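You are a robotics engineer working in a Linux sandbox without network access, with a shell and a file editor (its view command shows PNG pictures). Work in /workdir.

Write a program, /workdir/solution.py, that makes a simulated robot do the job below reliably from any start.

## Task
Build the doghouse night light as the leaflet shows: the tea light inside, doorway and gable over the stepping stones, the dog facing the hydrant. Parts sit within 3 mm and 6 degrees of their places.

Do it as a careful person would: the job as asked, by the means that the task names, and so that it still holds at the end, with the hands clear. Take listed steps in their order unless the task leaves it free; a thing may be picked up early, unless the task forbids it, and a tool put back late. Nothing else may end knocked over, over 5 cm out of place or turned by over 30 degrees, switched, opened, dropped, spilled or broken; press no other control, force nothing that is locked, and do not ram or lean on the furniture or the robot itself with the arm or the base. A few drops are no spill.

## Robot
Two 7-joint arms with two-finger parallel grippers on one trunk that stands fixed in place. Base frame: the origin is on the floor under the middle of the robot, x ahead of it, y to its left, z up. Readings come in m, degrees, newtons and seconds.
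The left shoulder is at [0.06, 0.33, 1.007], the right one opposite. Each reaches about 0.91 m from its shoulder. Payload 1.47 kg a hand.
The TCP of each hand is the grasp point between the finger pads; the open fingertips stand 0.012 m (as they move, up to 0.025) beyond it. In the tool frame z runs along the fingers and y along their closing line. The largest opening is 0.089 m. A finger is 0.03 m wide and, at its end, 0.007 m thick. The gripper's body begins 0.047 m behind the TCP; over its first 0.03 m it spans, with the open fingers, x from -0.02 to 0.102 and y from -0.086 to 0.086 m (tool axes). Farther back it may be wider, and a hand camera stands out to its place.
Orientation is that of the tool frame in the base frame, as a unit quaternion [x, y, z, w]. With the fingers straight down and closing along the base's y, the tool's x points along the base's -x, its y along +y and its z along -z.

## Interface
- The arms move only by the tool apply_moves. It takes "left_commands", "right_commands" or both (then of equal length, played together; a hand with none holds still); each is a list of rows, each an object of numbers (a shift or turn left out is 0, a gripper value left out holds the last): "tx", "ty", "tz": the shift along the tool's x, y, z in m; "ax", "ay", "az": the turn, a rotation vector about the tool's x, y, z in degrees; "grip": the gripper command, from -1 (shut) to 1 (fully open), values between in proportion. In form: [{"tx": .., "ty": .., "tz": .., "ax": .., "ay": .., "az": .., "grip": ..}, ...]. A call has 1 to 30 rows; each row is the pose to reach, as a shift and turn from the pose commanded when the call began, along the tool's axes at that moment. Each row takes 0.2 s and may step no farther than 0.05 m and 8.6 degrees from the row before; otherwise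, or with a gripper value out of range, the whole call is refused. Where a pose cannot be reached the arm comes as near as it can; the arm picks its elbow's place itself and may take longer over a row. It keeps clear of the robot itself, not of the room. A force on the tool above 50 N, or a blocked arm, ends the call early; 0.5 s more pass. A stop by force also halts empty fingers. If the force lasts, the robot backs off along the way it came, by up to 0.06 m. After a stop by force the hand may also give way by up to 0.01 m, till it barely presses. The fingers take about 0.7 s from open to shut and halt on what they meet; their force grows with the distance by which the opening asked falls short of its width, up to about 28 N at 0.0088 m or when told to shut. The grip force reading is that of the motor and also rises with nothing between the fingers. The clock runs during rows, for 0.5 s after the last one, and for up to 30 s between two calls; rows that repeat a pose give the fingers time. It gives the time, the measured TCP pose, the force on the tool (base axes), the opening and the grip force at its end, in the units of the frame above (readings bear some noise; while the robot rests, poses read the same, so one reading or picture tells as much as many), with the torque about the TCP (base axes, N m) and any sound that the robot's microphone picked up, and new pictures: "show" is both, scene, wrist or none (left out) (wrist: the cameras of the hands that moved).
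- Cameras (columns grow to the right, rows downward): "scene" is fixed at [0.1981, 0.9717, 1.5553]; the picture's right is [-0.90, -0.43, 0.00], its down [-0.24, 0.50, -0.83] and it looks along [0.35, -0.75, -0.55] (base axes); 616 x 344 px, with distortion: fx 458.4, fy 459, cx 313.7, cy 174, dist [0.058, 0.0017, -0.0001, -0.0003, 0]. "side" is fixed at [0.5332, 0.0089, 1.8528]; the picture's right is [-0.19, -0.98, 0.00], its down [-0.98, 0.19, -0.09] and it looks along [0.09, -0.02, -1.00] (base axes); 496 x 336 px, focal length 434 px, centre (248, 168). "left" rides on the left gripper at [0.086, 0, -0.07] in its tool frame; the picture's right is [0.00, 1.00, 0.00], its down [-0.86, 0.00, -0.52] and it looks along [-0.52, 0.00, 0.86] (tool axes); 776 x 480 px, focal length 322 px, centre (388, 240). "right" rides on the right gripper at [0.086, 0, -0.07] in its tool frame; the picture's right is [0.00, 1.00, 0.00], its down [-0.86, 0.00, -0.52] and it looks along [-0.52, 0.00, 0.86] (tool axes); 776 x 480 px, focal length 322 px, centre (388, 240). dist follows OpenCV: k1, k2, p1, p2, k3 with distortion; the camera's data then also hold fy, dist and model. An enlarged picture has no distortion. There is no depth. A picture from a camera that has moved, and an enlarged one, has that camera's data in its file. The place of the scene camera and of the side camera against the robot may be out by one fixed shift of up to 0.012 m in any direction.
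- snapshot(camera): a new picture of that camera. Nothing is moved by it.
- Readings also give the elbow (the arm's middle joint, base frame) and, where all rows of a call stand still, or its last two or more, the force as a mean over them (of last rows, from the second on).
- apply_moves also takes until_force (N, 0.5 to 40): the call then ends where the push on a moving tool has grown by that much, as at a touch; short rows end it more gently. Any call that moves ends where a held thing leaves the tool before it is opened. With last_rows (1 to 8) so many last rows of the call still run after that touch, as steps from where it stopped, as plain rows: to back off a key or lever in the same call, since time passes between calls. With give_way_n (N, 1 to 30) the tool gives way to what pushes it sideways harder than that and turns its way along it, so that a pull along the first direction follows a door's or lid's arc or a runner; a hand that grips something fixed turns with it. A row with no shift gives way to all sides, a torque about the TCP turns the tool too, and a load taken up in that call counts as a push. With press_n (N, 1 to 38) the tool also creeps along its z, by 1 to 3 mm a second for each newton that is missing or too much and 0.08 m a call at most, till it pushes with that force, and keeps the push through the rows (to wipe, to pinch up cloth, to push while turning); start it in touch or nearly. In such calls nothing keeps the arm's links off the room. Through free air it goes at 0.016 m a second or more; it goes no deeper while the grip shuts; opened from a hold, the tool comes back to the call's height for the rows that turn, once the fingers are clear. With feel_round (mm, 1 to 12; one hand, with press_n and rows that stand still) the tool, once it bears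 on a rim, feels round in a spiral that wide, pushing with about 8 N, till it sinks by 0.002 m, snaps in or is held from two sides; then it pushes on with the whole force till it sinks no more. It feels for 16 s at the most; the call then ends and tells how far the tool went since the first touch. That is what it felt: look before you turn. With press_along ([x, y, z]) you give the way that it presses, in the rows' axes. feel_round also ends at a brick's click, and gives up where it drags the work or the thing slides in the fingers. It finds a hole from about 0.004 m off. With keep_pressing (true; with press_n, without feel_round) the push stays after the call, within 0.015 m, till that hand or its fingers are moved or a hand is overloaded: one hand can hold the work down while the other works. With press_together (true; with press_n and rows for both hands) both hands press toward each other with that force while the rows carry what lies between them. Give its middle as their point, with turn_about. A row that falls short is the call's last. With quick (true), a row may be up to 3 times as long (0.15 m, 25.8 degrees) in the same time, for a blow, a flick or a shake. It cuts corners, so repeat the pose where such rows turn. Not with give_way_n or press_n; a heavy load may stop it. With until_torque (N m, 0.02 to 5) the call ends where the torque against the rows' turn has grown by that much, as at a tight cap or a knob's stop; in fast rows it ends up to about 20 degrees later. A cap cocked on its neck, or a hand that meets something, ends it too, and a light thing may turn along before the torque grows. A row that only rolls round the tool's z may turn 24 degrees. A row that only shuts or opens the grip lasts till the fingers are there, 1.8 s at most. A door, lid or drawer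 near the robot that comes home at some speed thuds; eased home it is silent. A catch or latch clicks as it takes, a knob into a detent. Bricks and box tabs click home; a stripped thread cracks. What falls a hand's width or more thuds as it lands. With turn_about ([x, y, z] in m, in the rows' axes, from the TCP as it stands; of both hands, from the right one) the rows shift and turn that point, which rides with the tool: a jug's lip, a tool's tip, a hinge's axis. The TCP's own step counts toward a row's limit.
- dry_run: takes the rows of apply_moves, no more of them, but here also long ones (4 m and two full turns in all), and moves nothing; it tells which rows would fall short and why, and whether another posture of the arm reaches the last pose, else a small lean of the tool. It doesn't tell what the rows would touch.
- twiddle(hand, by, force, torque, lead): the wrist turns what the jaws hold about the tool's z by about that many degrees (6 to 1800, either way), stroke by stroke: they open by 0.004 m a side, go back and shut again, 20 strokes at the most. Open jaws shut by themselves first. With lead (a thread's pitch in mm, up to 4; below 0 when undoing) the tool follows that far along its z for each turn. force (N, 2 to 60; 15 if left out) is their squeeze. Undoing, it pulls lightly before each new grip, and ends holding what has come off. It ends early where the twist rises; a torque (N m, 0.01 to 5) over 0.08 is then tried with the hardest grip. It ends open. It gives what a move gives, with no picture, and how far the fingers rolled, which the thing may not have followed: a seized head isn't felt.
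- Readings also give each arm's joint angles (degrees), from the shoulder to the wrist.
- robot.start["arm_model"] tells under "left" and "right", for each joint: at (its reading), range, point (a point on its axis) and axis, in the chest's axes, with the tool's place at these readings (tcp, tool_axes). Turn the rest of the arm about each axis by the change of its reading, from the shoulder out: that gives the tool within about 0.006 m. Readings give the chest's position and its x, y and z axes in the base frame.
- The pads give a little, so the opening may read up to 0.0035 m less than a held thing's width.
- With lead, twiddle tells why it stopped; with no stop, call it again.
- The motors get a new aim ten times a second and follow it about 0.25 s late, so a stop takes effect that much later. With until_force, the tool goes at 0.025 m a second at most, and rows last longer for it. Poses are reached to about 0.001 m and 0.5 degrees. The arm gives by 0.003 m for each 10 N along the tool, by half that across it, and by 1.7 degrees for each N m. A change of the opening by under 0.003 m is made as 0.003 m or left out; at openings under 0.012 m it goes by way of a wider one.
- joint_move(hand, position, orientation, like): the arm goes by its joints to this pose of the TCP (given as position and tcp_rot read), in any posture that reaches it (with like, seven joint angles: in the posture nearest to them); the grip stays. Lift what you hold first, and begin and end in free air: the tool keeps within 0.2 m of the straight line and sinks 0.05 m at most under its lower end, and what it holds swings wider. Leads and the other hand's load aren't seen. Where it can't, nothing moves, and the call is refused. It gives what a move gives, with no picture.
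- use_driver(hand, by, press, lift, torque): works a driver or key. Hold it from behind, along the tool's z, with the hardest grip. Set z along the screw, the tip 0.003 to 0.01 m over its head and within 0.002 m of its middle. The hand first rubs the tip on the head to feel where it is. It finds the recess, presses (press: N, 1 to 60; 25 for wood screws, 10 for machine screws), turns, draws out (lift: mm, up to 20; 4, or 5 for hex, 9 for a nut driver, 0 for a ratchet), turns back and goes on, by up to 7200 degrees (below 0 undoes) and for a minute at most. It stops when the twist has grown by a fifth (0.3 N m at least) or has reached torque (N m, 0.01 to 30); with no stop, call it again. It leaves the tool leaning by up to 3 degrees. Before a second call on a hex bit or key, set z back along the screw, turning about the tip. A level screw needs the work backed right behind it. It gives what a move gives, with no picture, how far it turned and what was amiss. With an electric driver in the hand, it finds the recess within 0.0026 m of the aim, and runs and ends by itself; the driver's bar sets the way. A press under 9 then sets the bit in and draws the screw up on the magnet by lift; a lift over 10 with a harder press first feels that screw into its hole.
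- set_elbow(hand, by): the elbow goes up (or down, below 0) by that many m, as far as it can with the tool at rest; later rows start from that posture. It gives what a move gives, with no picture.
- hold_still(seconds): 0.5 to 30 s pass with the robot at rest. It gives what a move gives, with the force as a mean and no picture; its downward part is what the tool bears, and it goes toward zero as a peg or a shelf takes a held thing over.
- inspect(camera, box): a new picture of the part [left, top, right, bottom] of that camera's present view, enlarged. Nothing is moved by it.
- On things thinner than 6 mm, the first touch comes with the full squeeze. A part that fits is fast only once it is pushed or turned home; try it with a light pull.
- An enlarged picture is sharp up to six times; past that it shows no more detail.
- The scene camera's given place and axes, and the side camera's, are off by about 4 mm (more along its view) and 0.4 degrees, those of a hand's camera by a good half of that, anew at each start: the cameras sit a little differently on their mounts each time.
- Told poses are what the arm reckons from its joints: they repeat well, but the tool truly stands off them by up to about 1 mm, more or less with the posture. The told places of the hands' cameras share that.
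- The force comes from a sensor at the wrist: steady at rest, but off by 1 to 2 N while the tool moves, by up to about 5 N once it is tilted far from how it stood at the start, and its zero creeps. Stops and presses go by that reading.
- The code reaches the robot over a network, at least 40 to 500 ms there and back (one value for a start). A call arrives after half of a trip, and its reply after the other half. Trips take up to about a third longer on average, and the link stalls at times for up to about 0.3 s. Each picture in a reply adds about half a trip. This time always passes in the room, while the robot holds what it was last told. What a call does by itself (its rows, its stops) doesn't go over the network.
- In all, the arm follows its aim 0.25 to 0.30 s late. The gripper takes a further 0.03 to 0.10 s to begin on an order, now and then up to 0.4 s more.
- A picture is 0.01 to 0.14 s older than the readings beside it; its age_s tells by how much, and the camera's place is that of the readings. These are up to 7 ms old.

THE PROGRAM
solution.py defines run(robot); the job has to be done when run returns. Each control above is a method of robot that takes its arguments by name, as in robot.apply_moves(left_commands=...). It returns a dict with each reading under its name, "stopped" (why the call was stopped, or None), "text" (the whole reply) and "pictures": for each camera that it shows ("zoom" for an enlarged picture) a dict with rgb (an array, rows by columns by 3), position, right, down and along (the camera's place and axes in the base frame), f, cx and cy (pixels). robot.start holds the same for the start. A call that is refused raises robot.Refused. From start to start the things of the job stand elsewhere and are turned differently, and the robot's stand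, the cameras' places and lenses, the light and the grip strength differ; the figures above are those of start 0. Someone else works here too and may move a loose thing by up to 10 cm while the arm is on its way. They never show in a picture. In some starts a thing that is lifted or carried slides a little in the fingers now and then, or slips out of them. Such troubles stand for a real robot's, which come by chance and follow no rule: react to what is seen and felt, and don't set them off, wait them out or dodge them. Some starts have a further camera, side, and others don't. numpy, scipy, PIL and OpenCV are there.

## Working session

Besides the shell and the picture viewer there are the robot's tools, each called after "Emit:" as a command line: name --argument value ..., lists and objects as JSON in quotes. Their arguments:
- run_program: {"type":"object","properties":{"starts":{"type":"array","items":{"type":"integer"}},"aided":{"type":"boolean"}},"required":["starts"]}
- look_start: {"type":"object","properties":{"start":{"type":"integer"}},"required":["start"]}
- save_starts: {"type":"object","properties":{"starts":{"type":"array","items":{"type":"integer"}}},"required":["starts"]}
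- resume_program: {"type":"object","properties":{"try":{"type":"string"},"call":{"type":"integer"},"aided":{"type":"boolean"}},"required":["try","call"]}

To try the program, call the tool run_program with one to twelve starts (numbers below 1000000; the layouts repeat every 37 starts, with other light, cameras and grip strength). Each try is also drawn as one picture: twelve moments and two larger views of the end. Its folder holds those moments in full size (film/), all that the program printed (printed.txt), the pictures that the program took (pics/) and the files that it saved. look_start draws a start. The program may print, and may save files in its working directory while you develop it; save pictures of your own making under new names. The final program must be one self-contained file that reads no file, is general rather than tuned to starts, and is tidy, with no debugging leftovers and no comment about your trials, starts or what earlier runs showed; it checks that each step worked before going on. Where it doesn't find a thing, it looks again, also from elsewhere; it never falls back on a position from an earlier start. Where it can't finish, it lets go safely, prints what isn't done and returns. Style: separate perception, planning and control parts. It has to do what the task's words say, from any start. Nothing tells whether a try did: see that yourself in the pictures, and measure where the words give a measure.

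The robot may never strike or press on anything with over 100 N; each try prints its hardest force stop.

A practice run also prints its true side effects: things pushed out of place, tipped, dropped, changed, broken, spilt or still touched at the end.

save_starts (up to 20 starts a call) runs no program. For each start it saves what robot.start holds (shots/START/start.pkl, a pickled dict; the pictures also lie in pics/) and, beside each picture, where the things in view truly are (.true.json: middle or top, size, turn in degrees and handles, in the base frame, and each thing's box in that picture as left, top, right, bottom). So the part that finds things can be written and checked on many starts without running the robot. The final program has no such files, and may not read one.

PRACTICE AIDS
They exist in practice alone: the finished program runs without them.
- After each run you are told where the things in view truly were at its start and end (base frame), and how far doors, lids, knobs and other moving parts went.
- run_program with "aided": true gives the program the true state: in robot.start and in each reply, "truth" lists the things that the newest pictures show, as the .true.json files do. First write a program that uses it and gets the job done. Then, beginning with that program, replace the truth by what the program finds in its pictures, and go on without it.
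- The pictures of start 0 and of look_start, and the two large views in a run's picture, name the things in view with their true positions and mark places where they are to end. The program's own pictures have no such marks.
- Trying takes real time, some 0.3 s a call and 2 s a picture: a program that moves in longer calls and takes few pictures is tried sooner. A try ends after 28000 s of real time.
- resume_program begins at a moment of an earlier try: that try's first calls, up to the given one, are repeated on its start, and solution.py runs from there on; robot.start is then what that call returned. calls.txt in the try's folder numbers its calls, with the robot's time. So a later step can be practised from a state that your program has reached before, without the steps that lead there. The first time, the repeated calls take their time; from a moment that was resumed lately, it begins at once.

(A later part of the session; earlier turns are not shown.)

```bash
cd /workdir && cat src/g_motion.py src/h_plan.py
```

```text
# ======================================================================
# Planning: clearance, paths and viewpoints
# ======================================================================

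LINK_SPHERES = 9
SAFE_HEIGHT = PLATE_HEIGHT + 50 * MM


def pokes(a, b, margin):
    """Whether an edge or a corner of body a comes within margin of body b."""
    return b.touches(carry(a.T, a.shape.probes), margin).any()


def collides(body, obstacles, margin):
    """Whether a body comes within margin of any of the obstacles."""
    if not obstacles:
        return False
    reach = body.distance(np.array([o.middle for o in obstacles])) - margin
    near = [o for o, r in zip(obstacles, reach) if r < o.shape.radius]
    return any(pokes(body, o, margin) or pokes(o, body, margin) for o in near)


def arms_clear(arm, q, other, other_q, margin=0.025):
    """For each posture of an arm, whether it clears all these postures of the other arm."""
    centres, radii = arm.chain.spheres(q)
    theirs, their_radii = other.chain.spheres(other_q)
    apart = np.linalg.norm(centres[:, :, None, None] - theirs, axis=-1) - their_radii - radii[:, None, None]
    return apart.min((1, 2, 3)) > margin


def off_stand(arm, q):
    """For each posture, whether the hand clears the arm's own column and the robot's stand."""
    hand = arm.chain.spheres(q)[0][:, LINK_SPHERES - 1:]
    off_column = np.linalg.norm(hand[..., :2] - arm.chain.shoulder[:2], axis=-1).min(1) > 0.17
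    return off_column & ((hand[..., 0] > 0.27) | (hand[..., 2] > 0.88)).all(1)


def links_clear(arm, q, obstacles):
    """For each posture, whether the arm's links clear the room."""
    centres, radii = arm.chain.spheres(q)
    centres, radii = centres[:, 3:LINK_SPHERES], radii[3:LINK_SPHERES]
    room = np.min([o.distance(centres.reshape(-1, 3)) for o in obstacles], 0)
    return (room.reshape(len(q), -1) > radii + 0.005).all(1) & off_stand(arm, q)


def hand_clear(arm, T, obstacles, margin, floor=0.0):
    """Whether the hand and its load, with the tool at T, keep off the obstacles and above a height."""
    bodies = [Body(hand_shape(arm.opening), T)] + ([Body(arm.load.shape, T @ arm.grasp)] if arm.load else [])
    return not any(body.bottom < floor or collides(body, obstacles, margin) for body in bodies)


def joint_line(arm, q0, q1):
    """Postures between two, so close that the hand sweeps about a centimetre from one to the next."""
    coarse = arm.chain.spheres(np.linspace(q0, q1, 9))[0]
    sweep = np.linalg.norm(np.diff(coarse, axis=0), axis=2).max(1).sum()
    return np.linspace(q0, q1, int(sweep / 0.012) + 2)


def raised_postures(arm, T, q):
    """Postures that hold the tool above T, drawn back where the arm's reach asks for it."""
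    back = unit((arm.chain.shoulder - T[:3, 3]) * (1, 1, 0))
    found = []
    for height in (0.03, 0.06, 0.11, 0.19):
        options, met = arm.chain.solve([moved(T, height * (Z + k * back)) for k in (0, 0.3, 0.7)], near=q)
        found += list(options[met][:1])
    return found


def travel_cost(q0, q1):
    """Roughly the seconds that a move between postures takes."""
    return np.linalg.norm((np.asarray(q1) - q0) * (2.2, 2.2, 1.0, 1.8, 1.3, 1.3, 1.4), axis=-1)


def plan_path(arm, goal, goal_q, obstacles, other):
    """Postures from the present one to goal_q, or None. Away from its ends the hand keeps high and wide."""
    ups, downs = raised_postures(arm, arm.T, arm.q), raised_postures(arm, goal, goal_q)
    routes = [[arm.q, *up, *via, *down, goal_q] for via in ([], [arm.home_q])
              for up in [[]] + [[q] for q in ups] for down in [[]] + [[q] for q in downs]]
    routes.sort(key=lambda route: sum(travel_cost(a, b) + 0.2 for a, b in zip(route, route[1:])))
    ends = arm.chain.spheres(np.array([arm.q, goal_q]))[0][:, LINK_SPHERES:, :2]
    apart = min(0.025, 0.9 * max(m for m in np.arange(-0.1, 0.03, 0.005)
                                 if m < -0.09 or arms_clear(arm, arm.q[None], other, other.q[None], m)[0]))
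    legs = {}

    def is_clear(q):
        if not (arms_clear(arm, q, other, other.q[None], apart) & links_clear(arm, q, obstacles)).all():
            return False
        hand = arm.chain.spheres(q)[0][:, None, LINK_SPHERES:, :2]
        aside = np.linalg.norm(hand - ends, axis=3).max(2).min(1)
        margins = np.minimum(0.3 * aside - MM, 0.02)
        floors = SAFE_HEIGHT + np.minimum(aside - 0.11, 0)
        return all(hand_clear(arm, T, obstacles, margin, floor)
                   for T, margin, floor in zip(arm.chain.forward(q)[0], margins, floors))

    def leg(a, b):
        if (id(a), id(b)) not in legs:
            q = joint_line(arm, a, b)[1:]
            legs[id(a), id(b)] = q if is_clear(q) else None
        return legs[id(a), id(b)]

    for route in routes:
        if all(leg(a, b) is not None for a, b in zip(route, route[1:])):
            return np.vstack([leg(a, b) for a, b in zip(route, route[1:])])
    return None


def strain(q):
    """How awkward postures are: near a straight wrist, a straight or folded elbow, or a joint's end."""
    q = np.degrees(q)
    over = [25 - q[:, 5], np.abs(q[:, 4]) - 55, np.abs(q[:, 6]) - 125, 48 - q[:, 3], q[:, 3] - 155]
    return np.maximum(over, 0).sum(0) / 10


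@dataclass
class Outlook:
    """A wish for a picture: of these points, from about this far and steep, from another side than before.

    axis: a line along which it is best to look, if there is one.
    """
    points: np.ndarray
    distance: float
    elevations: tuple
    earlier_eyes: list = field(default_factory=list)
    axis: np.ndarray = None

    def merits(self, eyes, occluders):
        """For each place of a camera: how many of the points it sees, and from how new a side."""
        target = self.points.mean(0)
        rays = unit(target - eyes)
        hidden = [np.any([body.hides(eye, self.points) for body in occluders], 0).mean() for eye in eyes]
        merit = (1 - np.array(hidden)) ** 1.5 + 0.01
        for eye in self.earlier_eyes:
            merit *= 1.01 - np.exp(-np.sum(np.cross(rays, unit(target - eye)) ** 2, 1) / 0.35)
        return merit if self.axis is None else merit * (0.5 + 0.5 * np.abs(rays @ self.axis))

    def framing(self, cameras):
        """For each pose of a camera: the worth of its distance, and the share of points beside the fingers."""
        local = (self.points - cameras[:, None, :3, 3]) @ cameras[:, :3, :3]
        across, down = np.moveaxis(local[..., :2] / np.maximum(local[..., 2:], 1e-3), -1, 0)
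        framed = ((np.abs(across) < 1.1) & (down > -0.7) & (down < 0.16)).mean(1)
        scale = np.linalg.norm(local.mean(1), axis=1) / self.distance
        return np.interp(scale, (0.6, 0.8, 1.0, 1.25, 1.55, 2.2), (0, 0.9, 1.0, 0.88, 0.7, 0)) * framed ** 2

    def viewpoints(self, arms, occluders):
        """Arms, tool poses and postures from which the picture can be taken, best first."""
        target = self.points.mean(0)
        rays = np.array([direction(a, e) for e in self.elevations for a in range(0, 360, 20)])
        merit = self.merits(target - self.distance * rays, occluders)
        top = merit.max()
        right = unit(np.cross(rays, Z))
        upright = np.array([pose(target, np.column_stack([r, np.cross(a, r), a])) for r, a in zip(right, rays)])
        aims = np.array([shift(z=-scale * self.distance) @ turn(Z, roll) @ turn(X, -lift)
                         for scale in (0.8, 1.0, 1.25, 1.55) for roll in range(0, 360, 45) for lift in (4, 16, 27)])
        cameras = (upright[:, None] @ aims).reshape(-1, 4, 4)
        worth = np.repeat(merit, len(aims)) * self.framing(cameras) / top
        keep = np.argsort(-worth)[:3500]
        tools, options = cameras[keep] @ inverse(CAMERA_IN_TOOL), []
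        for arm in arms:
            q, met = arm.chain.solve(tools)
            score = worth[keep] - 0.04 * (travel_cost(arm.q, q) + strain(q))
            options += [(score[i], arm, tools[i], q[i]) for i in np.flatnonzero(met & (q[:, 5] > 0.1))]
            eye = arm.camera[None, :3, 3]
            if angle_between(target - eye[0], -Z) > 82 - max(self.elevations):
                stay = self.merits(eye, occluders) * self.framing(arm.camera[None]) / top
                options.append((stay[0] + 0.03, arm, arm.T, arm.q))
        return [option[1:] for option in sorted(options, key=lambda option: -option[0]) if option[0] > -0.1]


# ======================================================================
# Planning: grips, and the way of a part to its seat
# ======================================================================

STAND_OFF = 45 * MM
HOVER = 10 * MM
DETOUR = 4.0
ROOM = 1.3 * MM
SKIM = 0.8 * MM  # by so much the fingers may come nearer to what lies below them


@dataclass(eq=False)
class Grip:
    """The tool's pose in the frame of a part, and the width between the jaws."""
    tool: np.ndarray
    width: float


class Approach:
    """One attitude of the hand at a site of a part; its grips differ in where the pads lie."""

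    def __init__(self, kind, site, side, lean):
        self.part, self.site, self.width = Body(kind.shape, np.eye(4)), site, site.width * MM
        axis, ahead = side * site.axis, Y if site.axis is Z else -Z
        self.attitude = turn(axis, lean) @ pose(rotation=np.column_stack([np.cross(axis, ahead), axis, ahead]))
        self.tool = moved(self.attitude, site.patch.mean(0) * MM) @ shift(z=-15 * MM)

    def grips(self):
        """Tool poses and their flaws, best first. A good grip covers much of the patch, well inside the pads."""
        corners = self.site.patch @ self.attitude[:3, :3]
        sides = corners[[4, 2, 1]] - corners[0]
        counts = np.clip(np.ceil(1.5 * np.linalg.norm(sides, axis=1)), 1, 24).astype(int)
        x, y, z = (corners[0] + (np.indices(counts).reshape(3, -1).T + 0.5) / counts @ sides).T
        steps = np.ptp(x) // 6 + 4
        bite, middle = (a.reshape(-1, 1) for a in np.meshgrid(np.r_[2.4, 3.4, 4.4, 6:45:2],
                                                               x.mean() + 3 * np.arange(-steps, steps + 1)))
        behind, inside = corners[:, 2].min() + bite - z, 14.5 - np.abs(x - middle)
        inset = np.minimum(np.minimum(behind, inside), 0.7 * (behind + inside - 1.5)) * (behind < 22)
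        good = inset.max(1) > 2
        bite, middle, inset = bite[good, 0], middle[good, 0], inset[good]
        share = (inset > 0) / (inset > 0).sum(1, keepdims=True)
        spread = np.sqrt(np.abs(share @ (x * x + z * z) - (share @ x) ** 2 - (share @ z) ** 2))
        balance = self.part.shape.middle @ self.attitude[:3, 0] / MM
        flaws = (self.site.flaw + 12 / (spread + 0.5) + (7 / inset.max(1)) ** 2 + bite / 60
                 + np.abs(share @ x - middle) / 8 + np.abs(middle - balance) / 25)
        tools = np.tile(np.eye(4), (len(flaws), 1, 1))
        tools[:, :3, 3] = np.column_stack([middle, np.full(len(bite), y.mean()), corners[:, 2].min() + bite]) * MM
        order = np.argsort(flaws)
        return self.attitude @ tools[order] @ shift(z=-fingertip(self.width)), flaws[order]

    def fits(self, tool):
        """Whether the hand can come to a grip without meeting the part elsewhere."""
        return not any(collides(Body(hand_shape(self.width + extra * MM), tool @ shift(z=-back * MM)), [self.part], 0.0)
                       for extra, back in ((1.2, 0), (8, 15), (8, 30)))


@functools.lru_cache(maxsize=None)
def approaches(kind):
    return [Approach(kind, site, side, lean) for site in kind.sites for side in (1, -1)
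            for lean in range(-165, 181, 15)]


def unhindered(tools, width, obstacles):
    """A quick test of many tool poses: whether the hand's tips and corners keep off the obstacles."""
    hands = hand_shape(width), hand_shape(width + 8 * MM)
    points = np.vstack([p for hand in hands for p in (hand.corners, hand.probes[hand.probes[:, 2] > 0.008][::2])])
    obstacles = [o for o in obstacles if o.distance(tools[:1, :3, 3])[0] < 0.2]
    left = np.arange(len(tools))
    for batch in np.array_split(points[np.argsort(-points[:, 2])], 6):
        for obstacle in obstacles:
            placed = batch @ tools[left, :3, :3].transpose(0, 2, 1) + tools[left, None, :3, 3] + SKIM * Z
            left = left[~obstacle.touches(placed, ROOM).any(1)]
    return np.isin(np.arange(len(tools)), left)


def finger_room(tool, width, depth, obstacles, margin=ROOM):
    """The opening with which the hand can come to a part, and go off with or without it; or None."""
    tool = moved(tool, SKIM * Z)
    if any(collides(Body(hand_shape(width), moved(tool, rise * Z)), obstacles, margin)
           for rise in np.arange(0, depth + HOVER, 12 * MM)):
        return None
    for opening in width + np.array((14, 8)) * MM:
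        if not any(collides(Body(hand_shape(opening), tool @ shift(z=-back)), obstacles, margin + 0.04 * back)
                   for back in np.linspace(0, STAND_OFF, 4)):
            return opening
    return None


def release_room(tool, width, depth, obstacles):
    """How far above its place a part has to be let go for the fingers' sake, and their opening; or None."""
    for short in np.arange(0, min(0.7 * depth or 0.012, 0.02), 1.5 * MM):
        opening = finger_room(moved(tool, short * Z), width, depth - short, obstacles, margin=0.0)
        if opening:
            return short, opening
    return None


def postures_at(arm, tool, depth, obstacles):
    """The arm's postures at a part, standing off from it and hovering with it; None if one is out of reach."""
    q, met = arm.chain.solve([tool])
    others, also = arm.chain.solve([tool @ shift(z=-STAND_OFF), moved(tool, (depth + HOVER + 0.01) * Z)], near=q[0])
    q = np.vstack([q, others])
    return q if met.all() and also.all() and links_clear(arm, q, obstacles).all() else None


@dataclass
class Transfer:
    """An arm takes a part with a grip and brings it to a seat, in one of the turns in which it fits."""
    arm: object
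    part: Part
    grip: Grip
    seat: Seat
    symmetry: np.ndarray
    cost: float
    manner: tuple = None


class Planner:
    """Finds the next transfer that brings one part nearer to a seat."""

    def __init__(self, scene, arms, part, ignored=()):
        self.scene, self.arms, self.part = scene, arms, part
        self.obstacles = scene.obstacles(part, *ignored)
        self.movable = scene.loose(part, *ignored)
        self.approaches = approaches(part.kind)
        self.reach = functools.lru_cache(maxsize=None)(self._reach)
        self.open_grips = functools.lru_cache(maxsize=None)(self._open_grips)
        self.room = functools.lru_cache(maxsize=None)(self._room)

    def toward(self, goal):
        """Straight to the goal if one grip suits both ends; else by way of a rack, or of a place on the mat."""
        here = self.scene.seat_of(self.part)
        if self.is_pinned(here) or not self.is_free(goal):
            return None
        direct = self.transfer(here, goal)
        if (direct and direct.cost < 12) or not self.can_take(here):
            return direct
        racks = [(rack, onward.cost + DETOUR) for rack in self.free_racks()[:4]
                 for onward in [self.transfer(rack, goal)] if onward]
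        routes = [(first.cost + rest, first) for rack, rest in racks for first in [self.transfer(here, rack)] if first]
        routes += [(direct.cost, direct)] if direct else []
        if all(cost > 45 for cost, _ in routes):
            routes += self.by_the_mat(here, [(goal, 0.0), *racks])
        return min(routes, key=lambda route: route[0], default=(0, None))[1]

    def aside(self, apart=0.09):
        """A transfer that takes the part out of the way, to where it is easy to take."""
        here = self.scene.seat_of(self.part)
        if not self.can_take(here):
            return None
        places = itertools.chain(self.free_racks(), self.resting_places(apart=apart))
        options = itertools.islice(filter(None, (self.transfer(here, place) for place in places)), 6)
        return min(options, key=lambda transfer: transfer.cost - 10 * (transfer.seat.depth > 0), default=None)

    def refuges(self, grip):
        """Yields transfers that put down a part that is already held with this grip."""
        for place in itertools.chain(self.free_racks(), self.resting_places()):
            for symmetry in self.part.kind.symmetries if place.depth else [np.eye(4)]:
                tool = place.T @ symmetry @ grip.tool
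                if (postures_at(self.arms[0], tool, place.depth, self.obstacles) is not None
                        and release_room(moved(tool, -2 * MM * Z), grip.width, place.depth, self.obstacles)):
                    yield Transfer(self.arms[0], self.part, grip, place, symmetry, 0.0)
                    break

    def by_the_mat(self, here, ends):
        routes = []
        for place in self.resting_places():
            first = self.transfer(here, place)
            if first:
                routes += [(first.cost + DETOUR + onward.cost + rest, first) for end, rest in ends
                           for onward in [self.transfer(place, end)] if onward]
            if len({route[1].seat for route in routes}) > 3:
                break
        return routes

    def free_racks(self):
        racks = [s for s in self.scene.racks if s.kind is self.part.kind and not s.engages(self.part.T)]
        return sorted(filter(self.is_free, racks), key=lambda seat: gap(seat.T, self.part.T)[0])

    def is_free(self, seat):
        return not any(collides(Body(self.part.shape, moved(seat.T, rise * Z)), self.movable, MM)
                       for rise in np.arange(0, seat.depth + HOVER, 0.01))

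    def is_pinned(self, here):
        """Whether another part lies on this one."""
        return any(collides(Body(self.part.shape, moved(here.T, rise * Z)), self.movable, -MM)
                   for rise in np.arange(0.006, 0.03, 0.006))

    def can_take(self, here):
        costs = np.min([self.reach(arm, here, 0)[0] for arm in self.arms], 0)
        return any(self.grip_for(a, [(here, 0)]) for a in np.argsort(costs) if np.isfinite(costs[a]))

    def free_spots(self, apart=0.0):
        """Yields spots of the mat or table with room for the part, well within reach, roomiest first."""
        radius, tray = self.part.shape.radius, self.scene.tray
        spots = np.vstack([self.scene.grid((-135, 105), (-445, 375), [MAT_TOP], 15),
                           self.scene.grid((165, 210), (-445, 375), [TABLE_TOP], 15)])
        room = np.min([o.distance(spots + 0.012 * Z) for o in self.obstacles if o not in (tray, self.scene.table)], 0)
        room = np.minimum(room, tray.shape.piece_distances(carry(inverse(tray.T), spots + 0.012 * Z))[:, 2:].min(1))
        distance = np.linalg.norm(spots - self.part.middle, axis=1)
        reach = np.min([np.linalg.norm((spots - arm.chain.shoulder)[:, :2], axis=1) for arm in self.arms], 0)
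        merit = np.minimum(room - radius, 0.03) - 0.03 * distance - 0.15 * np.abs(reach - 0.54)
        merit[(room < 0.8 * radius) | (distance < apart)] = -np.inf
        for _ in range(6):
            if np.isfinite(merit.max()):
                spot = spots[merit.argmax()]
                merit[np.linalg.norm(spots - spot, axis=1) < 0.07] = -np.inf
                yield spot

    def resting_places(self, apart=0.0, as_it_is=False):
        """Yields seats on free spots, with the part tipped onto the nearest of the sides that it rests on."""
        shape, tray, R = self.part.shape, self.scene.tray, self.part.T[:3, :3]
        ups = [R[2]] if as_it_is else sorted(self.part.kind.ups, key=lambda up: -R[2] @ up - (up is Z))[:2]
        for up, spot in itertools.product(ups, list(self.free_spots(apart))):
            for yaw in (0, 90, -90, 45, -45, 135, -135, 180):
                place = posed(shape, ((turn(Z, yaw) @ align(R @ up, Z))[:3, :3] @ R)[None], spot)[0]
                place[2, 3] = spot[2] - (shape.corners @ place[2, :3]).min()
                if not collides(Body(shape, moved(place, 2 * MM * Z)), self.obstacles, MM):
                    yield Seat(self.part.kind, tray, inverse(tray.T) @ place, 0.0)

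    def transfer(self, source, target):
        """The cheapest transfer from one seat to another, or None."""
        options, symmetries = [], self.part.kind.symmetries if target.depth else [np.eye(4)]
        for arm in self.arms:
            taking, taking_q = self.reach(arm, source, 0)
            for k in range(len(symmetries) if np.isfinite(taking).any() else 0):
                leaving, leaving_q = self.reach(arm, target, k)
                cost = taking + leaving + 0.3 * (travel_cost(arm.q, taking_q) + travel_cost(taking_q, leaving_q))
                options += [(cost[a] + 3 * self.part.failures[arm, a], arm, a, k)
                            for a in np.flatnonzero(np.isfinite(cost))]
        best = None
        for cost, arm, a, k in sorted(options, key=lambda option: option[0] + self.approaches[option[2]].grips[1][0]):
            found = self.grip_for(a, [(source, 0), (target, k)], best.cost - cost - 0.3 if best else np.inf)
            if found:
                grip, flaw = found
                ends = [(source.T, source.depth), (target.T @ symmetries[k], target.depth)]
                if all(postures_at(arm, T @ grip.tool, depth, self.obstacles) is not None for T, depth in ends):
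                    best = Transfer(arm, self.part, grip, target, symmetries[k], cost + flaw, (arm, a))
        return best

    def grip_for(self, a, ends, limit=np.inf):
        """The best grip of an approach that has room at all ends (seat and symmetry), and its flaw; or None."""
        approach = self.approaches[a]
        tools, flaws = approach.grips
        left = flaws < limit
        for seat, k in ends:
            if left.any():
                left &= self.open_grips(seat, k, a)
        for _ in range(5):
            if not left.any():
                break
            i = left.argmax()
            if all(self.room(seat, k, a, i) for seat, k in ends) and approach.fits(tools[i]):
                return Grip(tools[i], approach.width), flaws[i]
            left &= np.linalg.norm(tools[:, :3, 3] - tools[i, :3, 3], axis=1) > 6.5 * MM
        return None

    def _reach(self, arm, seat, k):
        """For each approach to the part in a seat: its cost to the arm (infinite if out of reach) and its posture."""
        tools = seat.T @ self.part.kind.symmetries[k] @ np.array([a.tool for a in self.approaches])
        lean, slant = np.degrees(np.arccos(np.clip(-tools[:, 2, 2], -1, 1))), np.abs(tools[:, 2, 1])
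        cost, q = np.full(len(tools), np.inf), np.zeros((len(tools), 7))
        steep = np.flatnonzero((lean < 80) & (slant < 0.8))
        if len(steep):
            q[steep], met = arm.chain.solve(tools[steep])
            cost[steep[met]] = (strain(q) + (lean / 35) ** 2 + 4 * slant)[steep[met]]
        return cost, q

    def _open_grips(self, seat, k, a):
        approach = self.approaches[a]
        return unhindered(seat.T @ self.part.kind.symmetries[k] @ approach.grips[0], approach.width, self.obstacles)

    def _room(self, seat, k, a, i):
        tool = seat.T @ self.part.kind.symmetries[k] @ self.approaches[a].grips[0][i]
        return finger_room(tool, self.approaches[a].width, seat.depth, self.obstacles)


def next_transfer(scene, arms, parts, seat):
    """The next transfer that serves to get one of these parts into a seat; it may be one that clears the way."""
    options = list(filter(None, (Planner(scene, arms, part).toward(seat) for part in parts)))
    if options:
        return min(options, key=lambda transfer: transfer.cost + 100 * (transfer.seat is not seat))
    for search in (functools.partial(clearing_transfer, kinds=()), freeing_transfer,
                   functools.partial(clearing_transfer, kinds=(WALL, DOORWAY, FENCE, TREE, DOG, BONE))):
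        transfer = next(filter(None, (search(scene, arms, part, seat) for part in parts)), None)
        if transfer:
            return transfer
    return None


def freeing_transfer(scene, arms, part, seat):
    """A transfer of a part to any place where it is easier to take."""
    planner = Planner(scene, arms, part)
    return planner.aside(apart=0.03) if planner.is_free(seat) else None


def clearing_transfer(scene, arms, part, seat, kinds):
    """A transfer of something that is in a part's way: a loose part, or a built one of these kinds."""
    def hindrance(other):
        return other.distance(np.array([part.middle, seat.T[:3, 3]])).min()

    movable = scene.loose(part) + [other for other in scene.built.values() if other.kind in kinds]
    neighbours = sorted((other for other in movable if hindrance(other) < 0.1), key=hindrance)[:7]
    groups = [[other] for other in neighbours] + [neighbours[:n] for n in range(2, len(neighbours) + 1)]
    for ignored in groups:
        planner = Planner(scene, arms, part, ignored)
        if planner.is_free(seat) and planner.can_take(scene.seat_of(part)) and (planner.toward(seat) or kinds):
            transfer = next(filter(None, (Planner(scene, arms, other).aside() for other in ignored[::-1])), None)
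            if transfer:
                return transfer
    return None
```

```bash
cd /workdir && cat src/i_arm.py src/z_dev.py
```

```text
# ======================================================================
# Control: one arm with its gripper and its camera
# ======================================================================

PICTURE_SIZE = np.array([776, 480])
ROW_KEYS = ("tx", "ty", "tz", "ax", "ay", "az")


class Trouble(Exception):
    """A step did not work out; the job may still go on in another way."""


class Arm:
    """told is the tool's pose as the joints tell it; T is that pose set right by the last picture."""

    def __init__(self, robot, side):
        self.robot, self.side = robot, side
        chest = pose(robot.start["chest position"], np.array(robot.start["chest axes"]).T)
        self.chain = Chain(robot.start["arm_model"][side], chest)
        self.focal = robot.start["pictures"][side]["f"]
        outward = np.sign(self.chain.shoulder[1])
        self.home = moved(turn(Z, 20 * outward) @ shift(0.39, 0, 0.03), self.chain.shoulder) @ turn(X, 180) @ turn(Y, 15)
        self.home_q = self.chain.solve([self.home])[0][0]
        self.mount, self.cast, self.offset = np.zeros(6), 0.0, np.eye(4)
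        self.load = self.grasp = self.width = None
        self.note(robot.start)

    @property
    def T(self):
        return self.offset @ self.told

    @property
    def camera(self):
        return nudge(self.T @ CAMERA_IN_TOOL, self.mount)

    def note(self, reply):
        if f"{self.side}_position" in reply:
            self.told = pose(reply[f"{self.side}_position"],
                             Rotation.from_quat(reply[f"{self.side}_tcp_rot"]).as_matrix())
            self.q = np.radians(reply[f"{self.side}_joint angles"])
            self.opening = reply[f"{self.side}_grip_width"]
        if self.load:
            self.load.T = self.T @ self.grasp
        return reply

    def trust(self, view):
        """Takes over the error that a fit has found in the pose of this arm's camera."""
        self.offset = view.T @ inverse(view.told)

    def command(self, rows, **options):
        """Plays rows; tells why they were stopped, if they were."""
        return self.note(self.robot.apply_moves(**{f"{self.side}_commands": rows}, **options))["stopped"]

    def follow(self, poses, **options):
        """Moves the tool through poses, one to a row, in as few calls as the limits allow."""
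        poses, reached = list(poses), self.T
        while poses:
            rows, last, start = [], np.zeros(6), reached
            while poses and len(rows) < 30:
                twist = twist_between(start, poses[0])
                if rows and np.linalg.norm(twist[3:] - last[3:]) > np.radians(8.5):
                    break
                rows.append(dict(zip(ROW_KEYS, map(float, np.r_[twist[:3], np.degrees(twist[3:])]))))
                last, reached = twist, poses.pop(0)
            stopped = self.command(rows, **options)
            if stopped:
                return stopped
            if gap(self.T, reached)[0] > 0.015:
                return "the arm fell short"
        return None

    def line(self, goal, step=4 * MM, **options):
        """Moves the tool straight to a pose, at most `step` metres a row, and lets it come to rest."""
        twist = twist_between(self.T, goal)
        distance, angle = gap(self.T, goal)
        n = int(max(distance / step, angle / 2)) + 1
        return self.follow([nudge(self.T, twist * (k + 1) / n) for k in range(n)] + [goal], **options)

    def sweep(self, postures, goal):
        """Moves the tool along a planned path, starting and ending gently."""
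        self.offset = np.eye(4)
        tools = np.concatenate([[self.T], self.chain.forward(postures[:-1])[0], [goal]])
        steps = np.array([twist_between(a, b) for a, b in zip(tools, tools[1:])])
        rows = np.maximum(np.linalg.norm(steps[:, :3], axis=1) / 0.04,
                          np.linalg.norm(steps[:, 3:], axis=1) / np.radians(7.5)) + 1e-6
        passed = np.r_[0, np.cumsum(rows)]
        count = np.arange(int(passed[-1]) + 6)
        speeds = np.minimum(1, 0.15 * np.minimum(count + 1, count[::-1] + 0.7) ** 1.2)
        poses = []
        for progress in np.cumsum(speeds) / speeds.sum() * passed[-1]:
            i = min(np.searchsorted(passed, progress, "right") - 1, len(steps) - 1)
            poses.append(nudge(tools[i], steps[i] * (progress - passed[i]) / rows[i]))
        return self.follow(poses + [goal, goal])

    def unfold(self):
        """Goes home by its joints, which puts the elbow up; tells whether it could."""
        self.offset = np.eye(4)
        try:
            self.note(self.robot.joint_move(
                hand=self.side, position=self.home[:3, 3].tolist(), like=np.degrees(self.home_q).tolist(),
                orientation=Rotation.from_matrix(self.home[:3, :3]).as_quat().tolist()))
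        except self.robot.Refused:
            return False
        return True

    def raise_elbow(self):
        """Puts the elbow back up where it has sagged; the tool stays at rest."""
        usual, met = self.chain.solve([self.told])
        wanted, present = self.chain.forward(np.array([usual[0], self.q]))[1][:, 3, 2]
        if met[0] and wanted - present > 0.03:
            with contextlib.suppress(self.robot.Refused):
                self.note(self.robot.set_elbow(hand=self.side, by=float(wanted - present + 0.01)))

    @property
    def is_twisted(self):
        """Whether the shoulder or the wrist has turned over."""
        q = np.degrees(self.q)
        return abs(q[2]) > 90 or abs(q[4]) > 140 or q[5] < 0

    def open_to(self, opening):
        self.command([{"grip": float(np.clip(2 * opening / 0.0888 - 1, -1, 1))}])

    def holds(self, width):
        """Whether the shut jaws stand as they do on a thing of this width."""
        return max(width - 4.5 * MM, 0.5 * width) < self.opening < width + 3 * MM

    def close_up(self, points, screens=()):
        """An enlarged view that holds these points."""
        local = carry(inverse(self.camera), np.asarray(points))
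        pixels = PICTURE_SIZE / 2 + self.focal * local[:, :2] / np.maximum(local[:, 2:], 0.02)
        pixels = np.clip(pixels, 0, PICTURE_SIZE)
        half = PICTURE_SIZE / 2 * np.clip(np.max((np.ptp(pixels, axis=0) + 8) / PICTURE_SIZE), 1 / 6, 1)
        middle = np.clip((pixels.min(0) + pixels.max(0)) / 2, half, PICTURE_SIZE - half)
        box = [int(v) for v in np.r_[middle - half, middle + half]]
        picture = self.note(self.robot.inspect(camera=self.side, box=box))["pictures"]["zoom"]
        axes = np.column_stack([picture[key] for key in ("right", "down", "along")])
        told = pose(picture["position"], Rotation.from_matrix(axes).as_matrix())
        fingers = Body(hand_shape(self.opening, as_screen=True), self.told)
        return View(picture, nudge(told, self.mount), self.side, [fingers, *screens], self.cast)


# ======================================================================
# Control: the two arms in the room
# ======================================================================

class Crew:
    """Moves the arms through free air, clear of the things on the table and of each other."""

    def __init__(self, robot):
        self.arms = [Arm(robot, "left"), Arm(robot, "right")]
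        self.scene = None
        table = Shape([(box((330, 1300), 900, (700, 850)), "table"), (box((780, 1300), 500, (700, 1020)), "white")],
                      spacing=50.0)
        self.unseen = [Body(table, np.eye(4))]

    @property
    def obstacles(self):
        return self.scene.obstacles() if self.scene else self.unseen

    def other(self, arm):
        return self.arms[arm is self.arms[0]]

    def unfold(self):
        for arm in sorted(self.arms, key=lambda arm: abs(arm.T[1, 3])):
            if not arm.unfold():
                self.park(arm)

    def straighten(self, arm):
        """Gets an arm into its usual kind of posture."""
        arm.raise_elbow()
        if arm.is_twisted:
            back = unit((arm.chain.shoulder - arm.T[:3, 3]) * (1, 1, 0))
            arm.line(moved(arm.T, max(arm.home[2, 3] - arm.T[2, 3], 0) * (Z + 0.3 * back)), step=0.02)
            if arm.T[2, 3] > arm.home[2, 3] - 0.05:
                arm.unfold()

    def travel(self, arm, goal, q, may_ask=True):
        """Brings a tool to a pose, if need be after sending the other arm home. Tells whether a way was found."""
        other = self.other(arm)
        self.straighten(arm)
        path = plan_path(arm, goal, q, self.obstacles, other)
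        if path is None and not hand_clear(arm, arm.T, self.obstacles, 0.01):
            arm.line(moved(arm.T, 0.04 * Z), until_force=8)
            path = plan_path(arm, goal, q, self.obstacles, other)
        if path is None and may_ask and not other.load and self.park(other):
            path = plan_path(arm, goal, q, self.obstacles, other)
        stopped = path is not None and arm.sweep(path, goal)
        if stopped:
            arm.line(moved(arm.T, 0.03 * Z), until_force=10)
            raise Trouble(f"the {arm.side} arm was stopped on its way: {stopped}")
        return path is not None

    def park(self, arm):
        return gap(arm.T, arm.home)[0] > 0.02 and self.travel(arm, arm.home, arm.home_q, may_ask=False)

    def bring(self, arm, goal, q, postures):
        """Brings a tool to a pose, with room made for the postures that follow."""
        other = self.other(arm)
        if not arms_clear(arm, postures, other, other.q[None], 0.035).all():
            self.park(other)
        if not (arms_clear(arm, postures, other, other.q[None], 0.01).all() and self.travel(arm, goal, q)):
            raise Trouble(f"the {arm.side} arm finds no way")

    def spread(self, arm, opening):
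        """Sets the opening of an empty hand, after backing off till there is room for that."""
        if abs(arm.opening - opening) > 2 * MM:
            for back in (0.0, 0.02, 0.04, 0.06):
                if not collides(Body(hand_shape(opening), arm.T @ shift(z=-back)), self.obstacles, 3 * MM):
                    break
            if back:
                arm.line(arm.T @ shift(z=-back), step=0.01)
            arm.open_to(opening)

    def aim(self, outlook, arms, busy=None, through=()):
        """Brings the camera of one of the arms to a good place and gives that arm, or None.

        busy: postures that the other arm is about to take; it then stays where it is.
        """
        occluders = [body for body in self.obstacles if body not in through]
        if busy is not None:
            worker = self.other(arms[0])
            occluders.append(Body(hand_shape(worker.opening), worker.T))
        options, tries = outlook.viewpoints(arms, occluders), 0
        if busy is not None and options:
            clear = arms_clear(arms[0], np.array([q for _, _, q in options]), worker, np.vstack([busy, worker.q]), 0.035)
            options = list(itertools.compress(options, clear))
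        for arm, tool, q in options[:600]:
            if q is arm.q:
                return arm
            if links_clear(arm, q[None], self.obstacles)[0] and hand_clear(arm, tool, self.obstacles, 0.02, SAFE_HEIGHT):
                if self.travel(arm, tool, q, may_ask=busy is None):
                    return arm
                tries += 1
                if tries > 8:
                    break
        return None

    def pictures(self, points, distance, elevations, arms=None, window=None, through=(), earlier=()):
        """Views of points, one from each of several sets of elevations, each from a new side."""
        views = []
        for steepness in elevations:
            outlook = Outlook(points, distance, steepness, [*earlier, *(view.eye for view in views)])
            arm = self.aim(outlook, arms or self.arms, through=through)
            if arm:
                views.append(arm.close_up(points if window is None else window))
        return views


# ---------------------------------------------------------------- dev hooks
import pickle, time, traceback
np.set_printoptions(precision=2, suppress=True, linewidth=200)
DEV = dict(calls=[], log=[], t=0.0, npic=0, out='', replay=False, drawn=0)
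def log(*a):
    line = f"[{len(DEV['calls'])} {DEV['t']:.0f}s] " + ' '.join(str(x) for x in a); DEV['log'].append(line)
    if DEV['replay']: print(line, flush=True)
class Recorder:
    def __init__(self, robot):
        self._r = robot; self.start = robot.start; self.Refused = robot.Refused
    def __getattr__(self, name):
        def call(**kw):
            try: r = getattr(self._r, name)(**kw)
            except self.Refused as e:
                DEV['calls'].append((name, kw, dict(refused=str(e)))); log('REFUSED', name, e); raise
            rec = {k: v for k, v in r.items() if k not in ('pictures', 'text', 'truth')}
            rec['pictures'] = {k: dict(p, rgb=None) for k, p in (r.get('pictures') or {}).items()}; DEV['npic'] += len(rec['pictures'])
            if r.get('truth'): DEV.setdefault('truth', []).append((len(DEV['calls']), r['truth']))
            DEV['calls'].append((name, kw, rec)); DEV['t'] = r.get('time_s', DEV['t']); DEV['last'] = r
            return r
        return call
def wrap(cls, name, after=None, before=None):
    f = getattr(cls, name)
    def g(self, *a, **k):
        pre = before(self, *a, **k) if before else None
        t = time.process_time(); r = f(self, *a, **k)
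        if after: after(self, r, pre, time.process_time() - t, *a, **k)
        return r
    setattr(cls, name, g)
def tw(v): return f"({' '.join(f'{x*1e3:.2f}' for x in v[:3])} | {' '.join(f'{x:.2f}' for x in np.degrees(v[3:]))})"
def kit(sc, p): return np.round(carry(inverse(sc.tray.T), p) * 1e3).astype(int).tolist()
def keep(tag, sc, views, bodies): pass
def _cu(self, v, pre, dt, *a, **k):
    v.info = dict(n=DEV['npic'] - 1, call=len(DEV['calls']), f=v.f, cx=v.centre[0] + .5, cy=v.centre[1] + .5, side=self.side, tool=self.told, opening=self.opening, q=self.q, mount=self.mount)
wrap(Arm, 'close_up', _cu)
def snapper(name):
    def before(sc, views, *a):
        def enc(x):
            if isinstance(x, Part): return ('part', sc.parts.index(x))
            if isinstance(x, Seat): return ('seat', (sc.seats + sc.racks).index(x)) if x in sc.seats + sc.racks else ('place', sc.parts.index(sc.held), x.local)
            if isinstance(x, list): return ('list', [enc(y) for y in x])
            if isinstance(x, np.ndarray) and x.size > 100: return ('points', x.min(0), x.max(0))
            return ('raw', x if isinstance(x, np.ndarray) else None)
        def scr(b):
            k = next((k for k in SHAPES if SHAPES[k] is b.shape), None); return (k, b.T)
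        DEV.setdefault('snaps', []).append(dict(tag=name, call=len(DEV['calls']), args=[enc(x) for x in a], plate=sc.plate.T, tray=sc.tray.T, leaflet=sc.leaflet.T if len(sc.leaflet.shape.colours) == 2 else None,
            parts=[(p.T, p.studied, p.last_seen) for p in sc.parts], held=sc.held and sc.parts.index(sc.held), built={sc.seats.index(s): sc.parts.index(p) for s, p in sc.built.items()},
            views=[dict(v.info, T=v.T, told=v.told, cast=v.cast, screens=[scr(b) for b in v.screens]) for v in views]))
    wrap(Scene, name, None, before)
SHAPES = {}
_hs = _hand_shape
def _hand_shape(*k): SHAPES[k] = _hs(*k); return SHAPES[k]
def _cmd(self, r, pre, dt, rows, **o):
    f = np.array(DEV['last'].get(self.side + '_ft_force', (0, 0, 0)))
    if r or np.linalg.norm(f) > 3 or 'grip' in rows[0]: log('   cmd', self.side, len(rows), o, 'grip' in rows[0] and f'open {self.opening*1e3:.1f} gf {DEV["last"].get(self.side+"_grip_force")}', 'F', f, r and r[:150])
wrap(Arm, 'command', _cmd)
def _sweep(self, r, pre, dt, postures, goal):
    d, a = gap(self.T, goal); dq = np.degrees(np.abs(self.q - postures[-1])).max()
    if d > 1.5 * MM or a > 0.7 or dq > 25: log(f'   sweep {self.side} off {d*1e3:.1f}mm {a:.1f}deg dq {dq:.0f}', np.degrees(self.q).round())
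wrap(Arm, 'sweep', _sweep)
wrap(Crew, 'park', lambda self, r, pre, dt, arm: r and log('   park', arm.side))
wrap(Crew, 'aim', lambda self, r, pre, dt, o, *a, **k: (r is None or dt > 4) and log(f'   aim {r and r.side} {dt:.1f}s'))
wrap(Scene, 'calibrate', lambda self, r, pre, dt, views: log('calibrate', {h: (tw(v[0]), v[1]) for h, v in r.items()}, 'plate', self.plate.T[:3, 3] * 1e3, 'tray', tw(twist_between(self.plate.T, self.tray.T)), 'leaflet', self.leaflet.shape.radius.round(3), 'missing', [p.kind.name for p in self.parts if p.T is None and p.kind in dict(RACKED)]))
def _search(self, r, pre, dt, views, points, parts):
    log(f'search {dt:.0f}s', [(p.kind.name, p.T is not None and (kit(self, p.middle), round(angle_between(p.T[:3, 2], Z)), round(self.credit(views, p), 2))) for p in parts]); keep('search', self, views, [p for p in parts if p.T is not None])
wrap(Scene, 'search_all', _search)
def _study(self, r, pre, dt, views, part, *a):
    log('study', part.kind.name, len(views), 'LOST' if part.T is None else f'{kit(self, part.middle)} tilt {angle_between(part.T[:3,2],Z):.0f} moved {np.linalg.norm(part.middle-carry(pre,part.shape.middle))*1e3:.1f} {Seat(part.kind,Body(None,pre),np.eye(4),0).misfit(part.T)[1]:.0f}deg credit {self.credit(views, part):.2f}')
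    keep('study', self, views, [Body(part.shape, pre if part.T is None else part.T)])
wrap(Scene, 'study', _study, lambda self, views, part: part.T)
def _review(self, r, pre, dt, views, parts, *a):
    if len(parts) < 6 or r: log('  review', [(p.kind.name, 'GONE' if p.T is None else tw(twist_between(T, p.T)) + f' {credit(self.evidence(views,p),p,self.obstacles(p),3):.2f}') for p, T in zip(parts, pre) if len(parts) < 6 or p.T is None], 'cam', tw(twist_between(views[0].told, views[0].T)))
    keep('review', self, views[:3], [Body(p.shape, T if p.T is None else p.T) for p, T in zip(parts, pre)])
wrap(Scene, 'review', _review, lambda self, views, parts, *a: [p.T for p in parts])
def _held(self, r, pre, dt, views, cameras, tool, seat):
    log('  held', r, 'd', tw(twist_between(pre, self.held.T)), f'credit {self.credit(views, self.held):.2f}', 'cams', [tw(twist_between(v.told, v.T)) for v in views], f'{dt:.1f}s')
    keep('held', self, views, [self.held, *self.anchors()])
wrap(Scene, 'locate_held', _held, lambda self, *a: self.held.T)
def off_seat(seat, T): return min((twist_between(seat.T @ S, T) for S in seat.kind.symmetries), key=lambda t: np.linalg.norm(t[3:]))
def _seated(self, r, pre, dt, views, part, seat):
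    log('  seated', r, 'arm said', tw(off_seat(seat, pre)), 'seen', tw(off_seat(seat, part.T)), f'credit {self.credit(views, part):.2f}'); keep('seated', self, views, [part, *self.anchors()])
wrap(Scene, 'check_seated', _seated, lambda self, views, part, seat: part.T)
def _take(self, t):
    log(f"TAKE {t.part.kind.name} {t.arm.side} at {kit(self.scene, t.part.middle)} w{t.grip.width*1e3:.0f} lean {angle_between((t.part.T@t.grip.tool)[:3,2],-Z):.0f}/{angle_between((t.seat.T@t.symmetry@t.grip.tool)[:3,2],-Z):.0f} cost {t.cost:.1f} ->", 'seat' if t.seat in self.scene.seats else 'rack' if t.seat.depth else 'mat', kit(self.scene, t.seat.T[:3, 3]))
wrap(Builder, 'take', None, _take)
wrap(Builder, 'recover', None, lambda self: log('RECOVER'))
for _n in ('calibrate', 'search_all', 'study', 'review', 'locate_held', 'check_seated'): snapper(_n)
_init = Trouble.__init__
def _trouble(self, *a): _init(self, *a); log('TROUBLE', *a)
Trouble.__init__ = _trouble
_run = run
def run(robot):
    try: _run(Recorder(robot))
    except Exception: log(traceback.format_exc()); print(traceback.format_exc()[-600:])
    if not DEV['replay']:
        open('log.txt', 'w').write('\n'.join(DEV['log']) + '\n')
        start = dict(robot.start, pictures={k: dict(p, rgb=None) for k, p in robot.start['pictures'].items()})
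        pickle.dump(dict(start=start, calls=DEV['calls'], truth=DEV.get('truth'), snaps=DEV.get('snaps')), open('rec.pkl', 'wb'))
        print(f"robot time {DEV['t']:.0f}s, {len(DEV['calls'])} calls")
```

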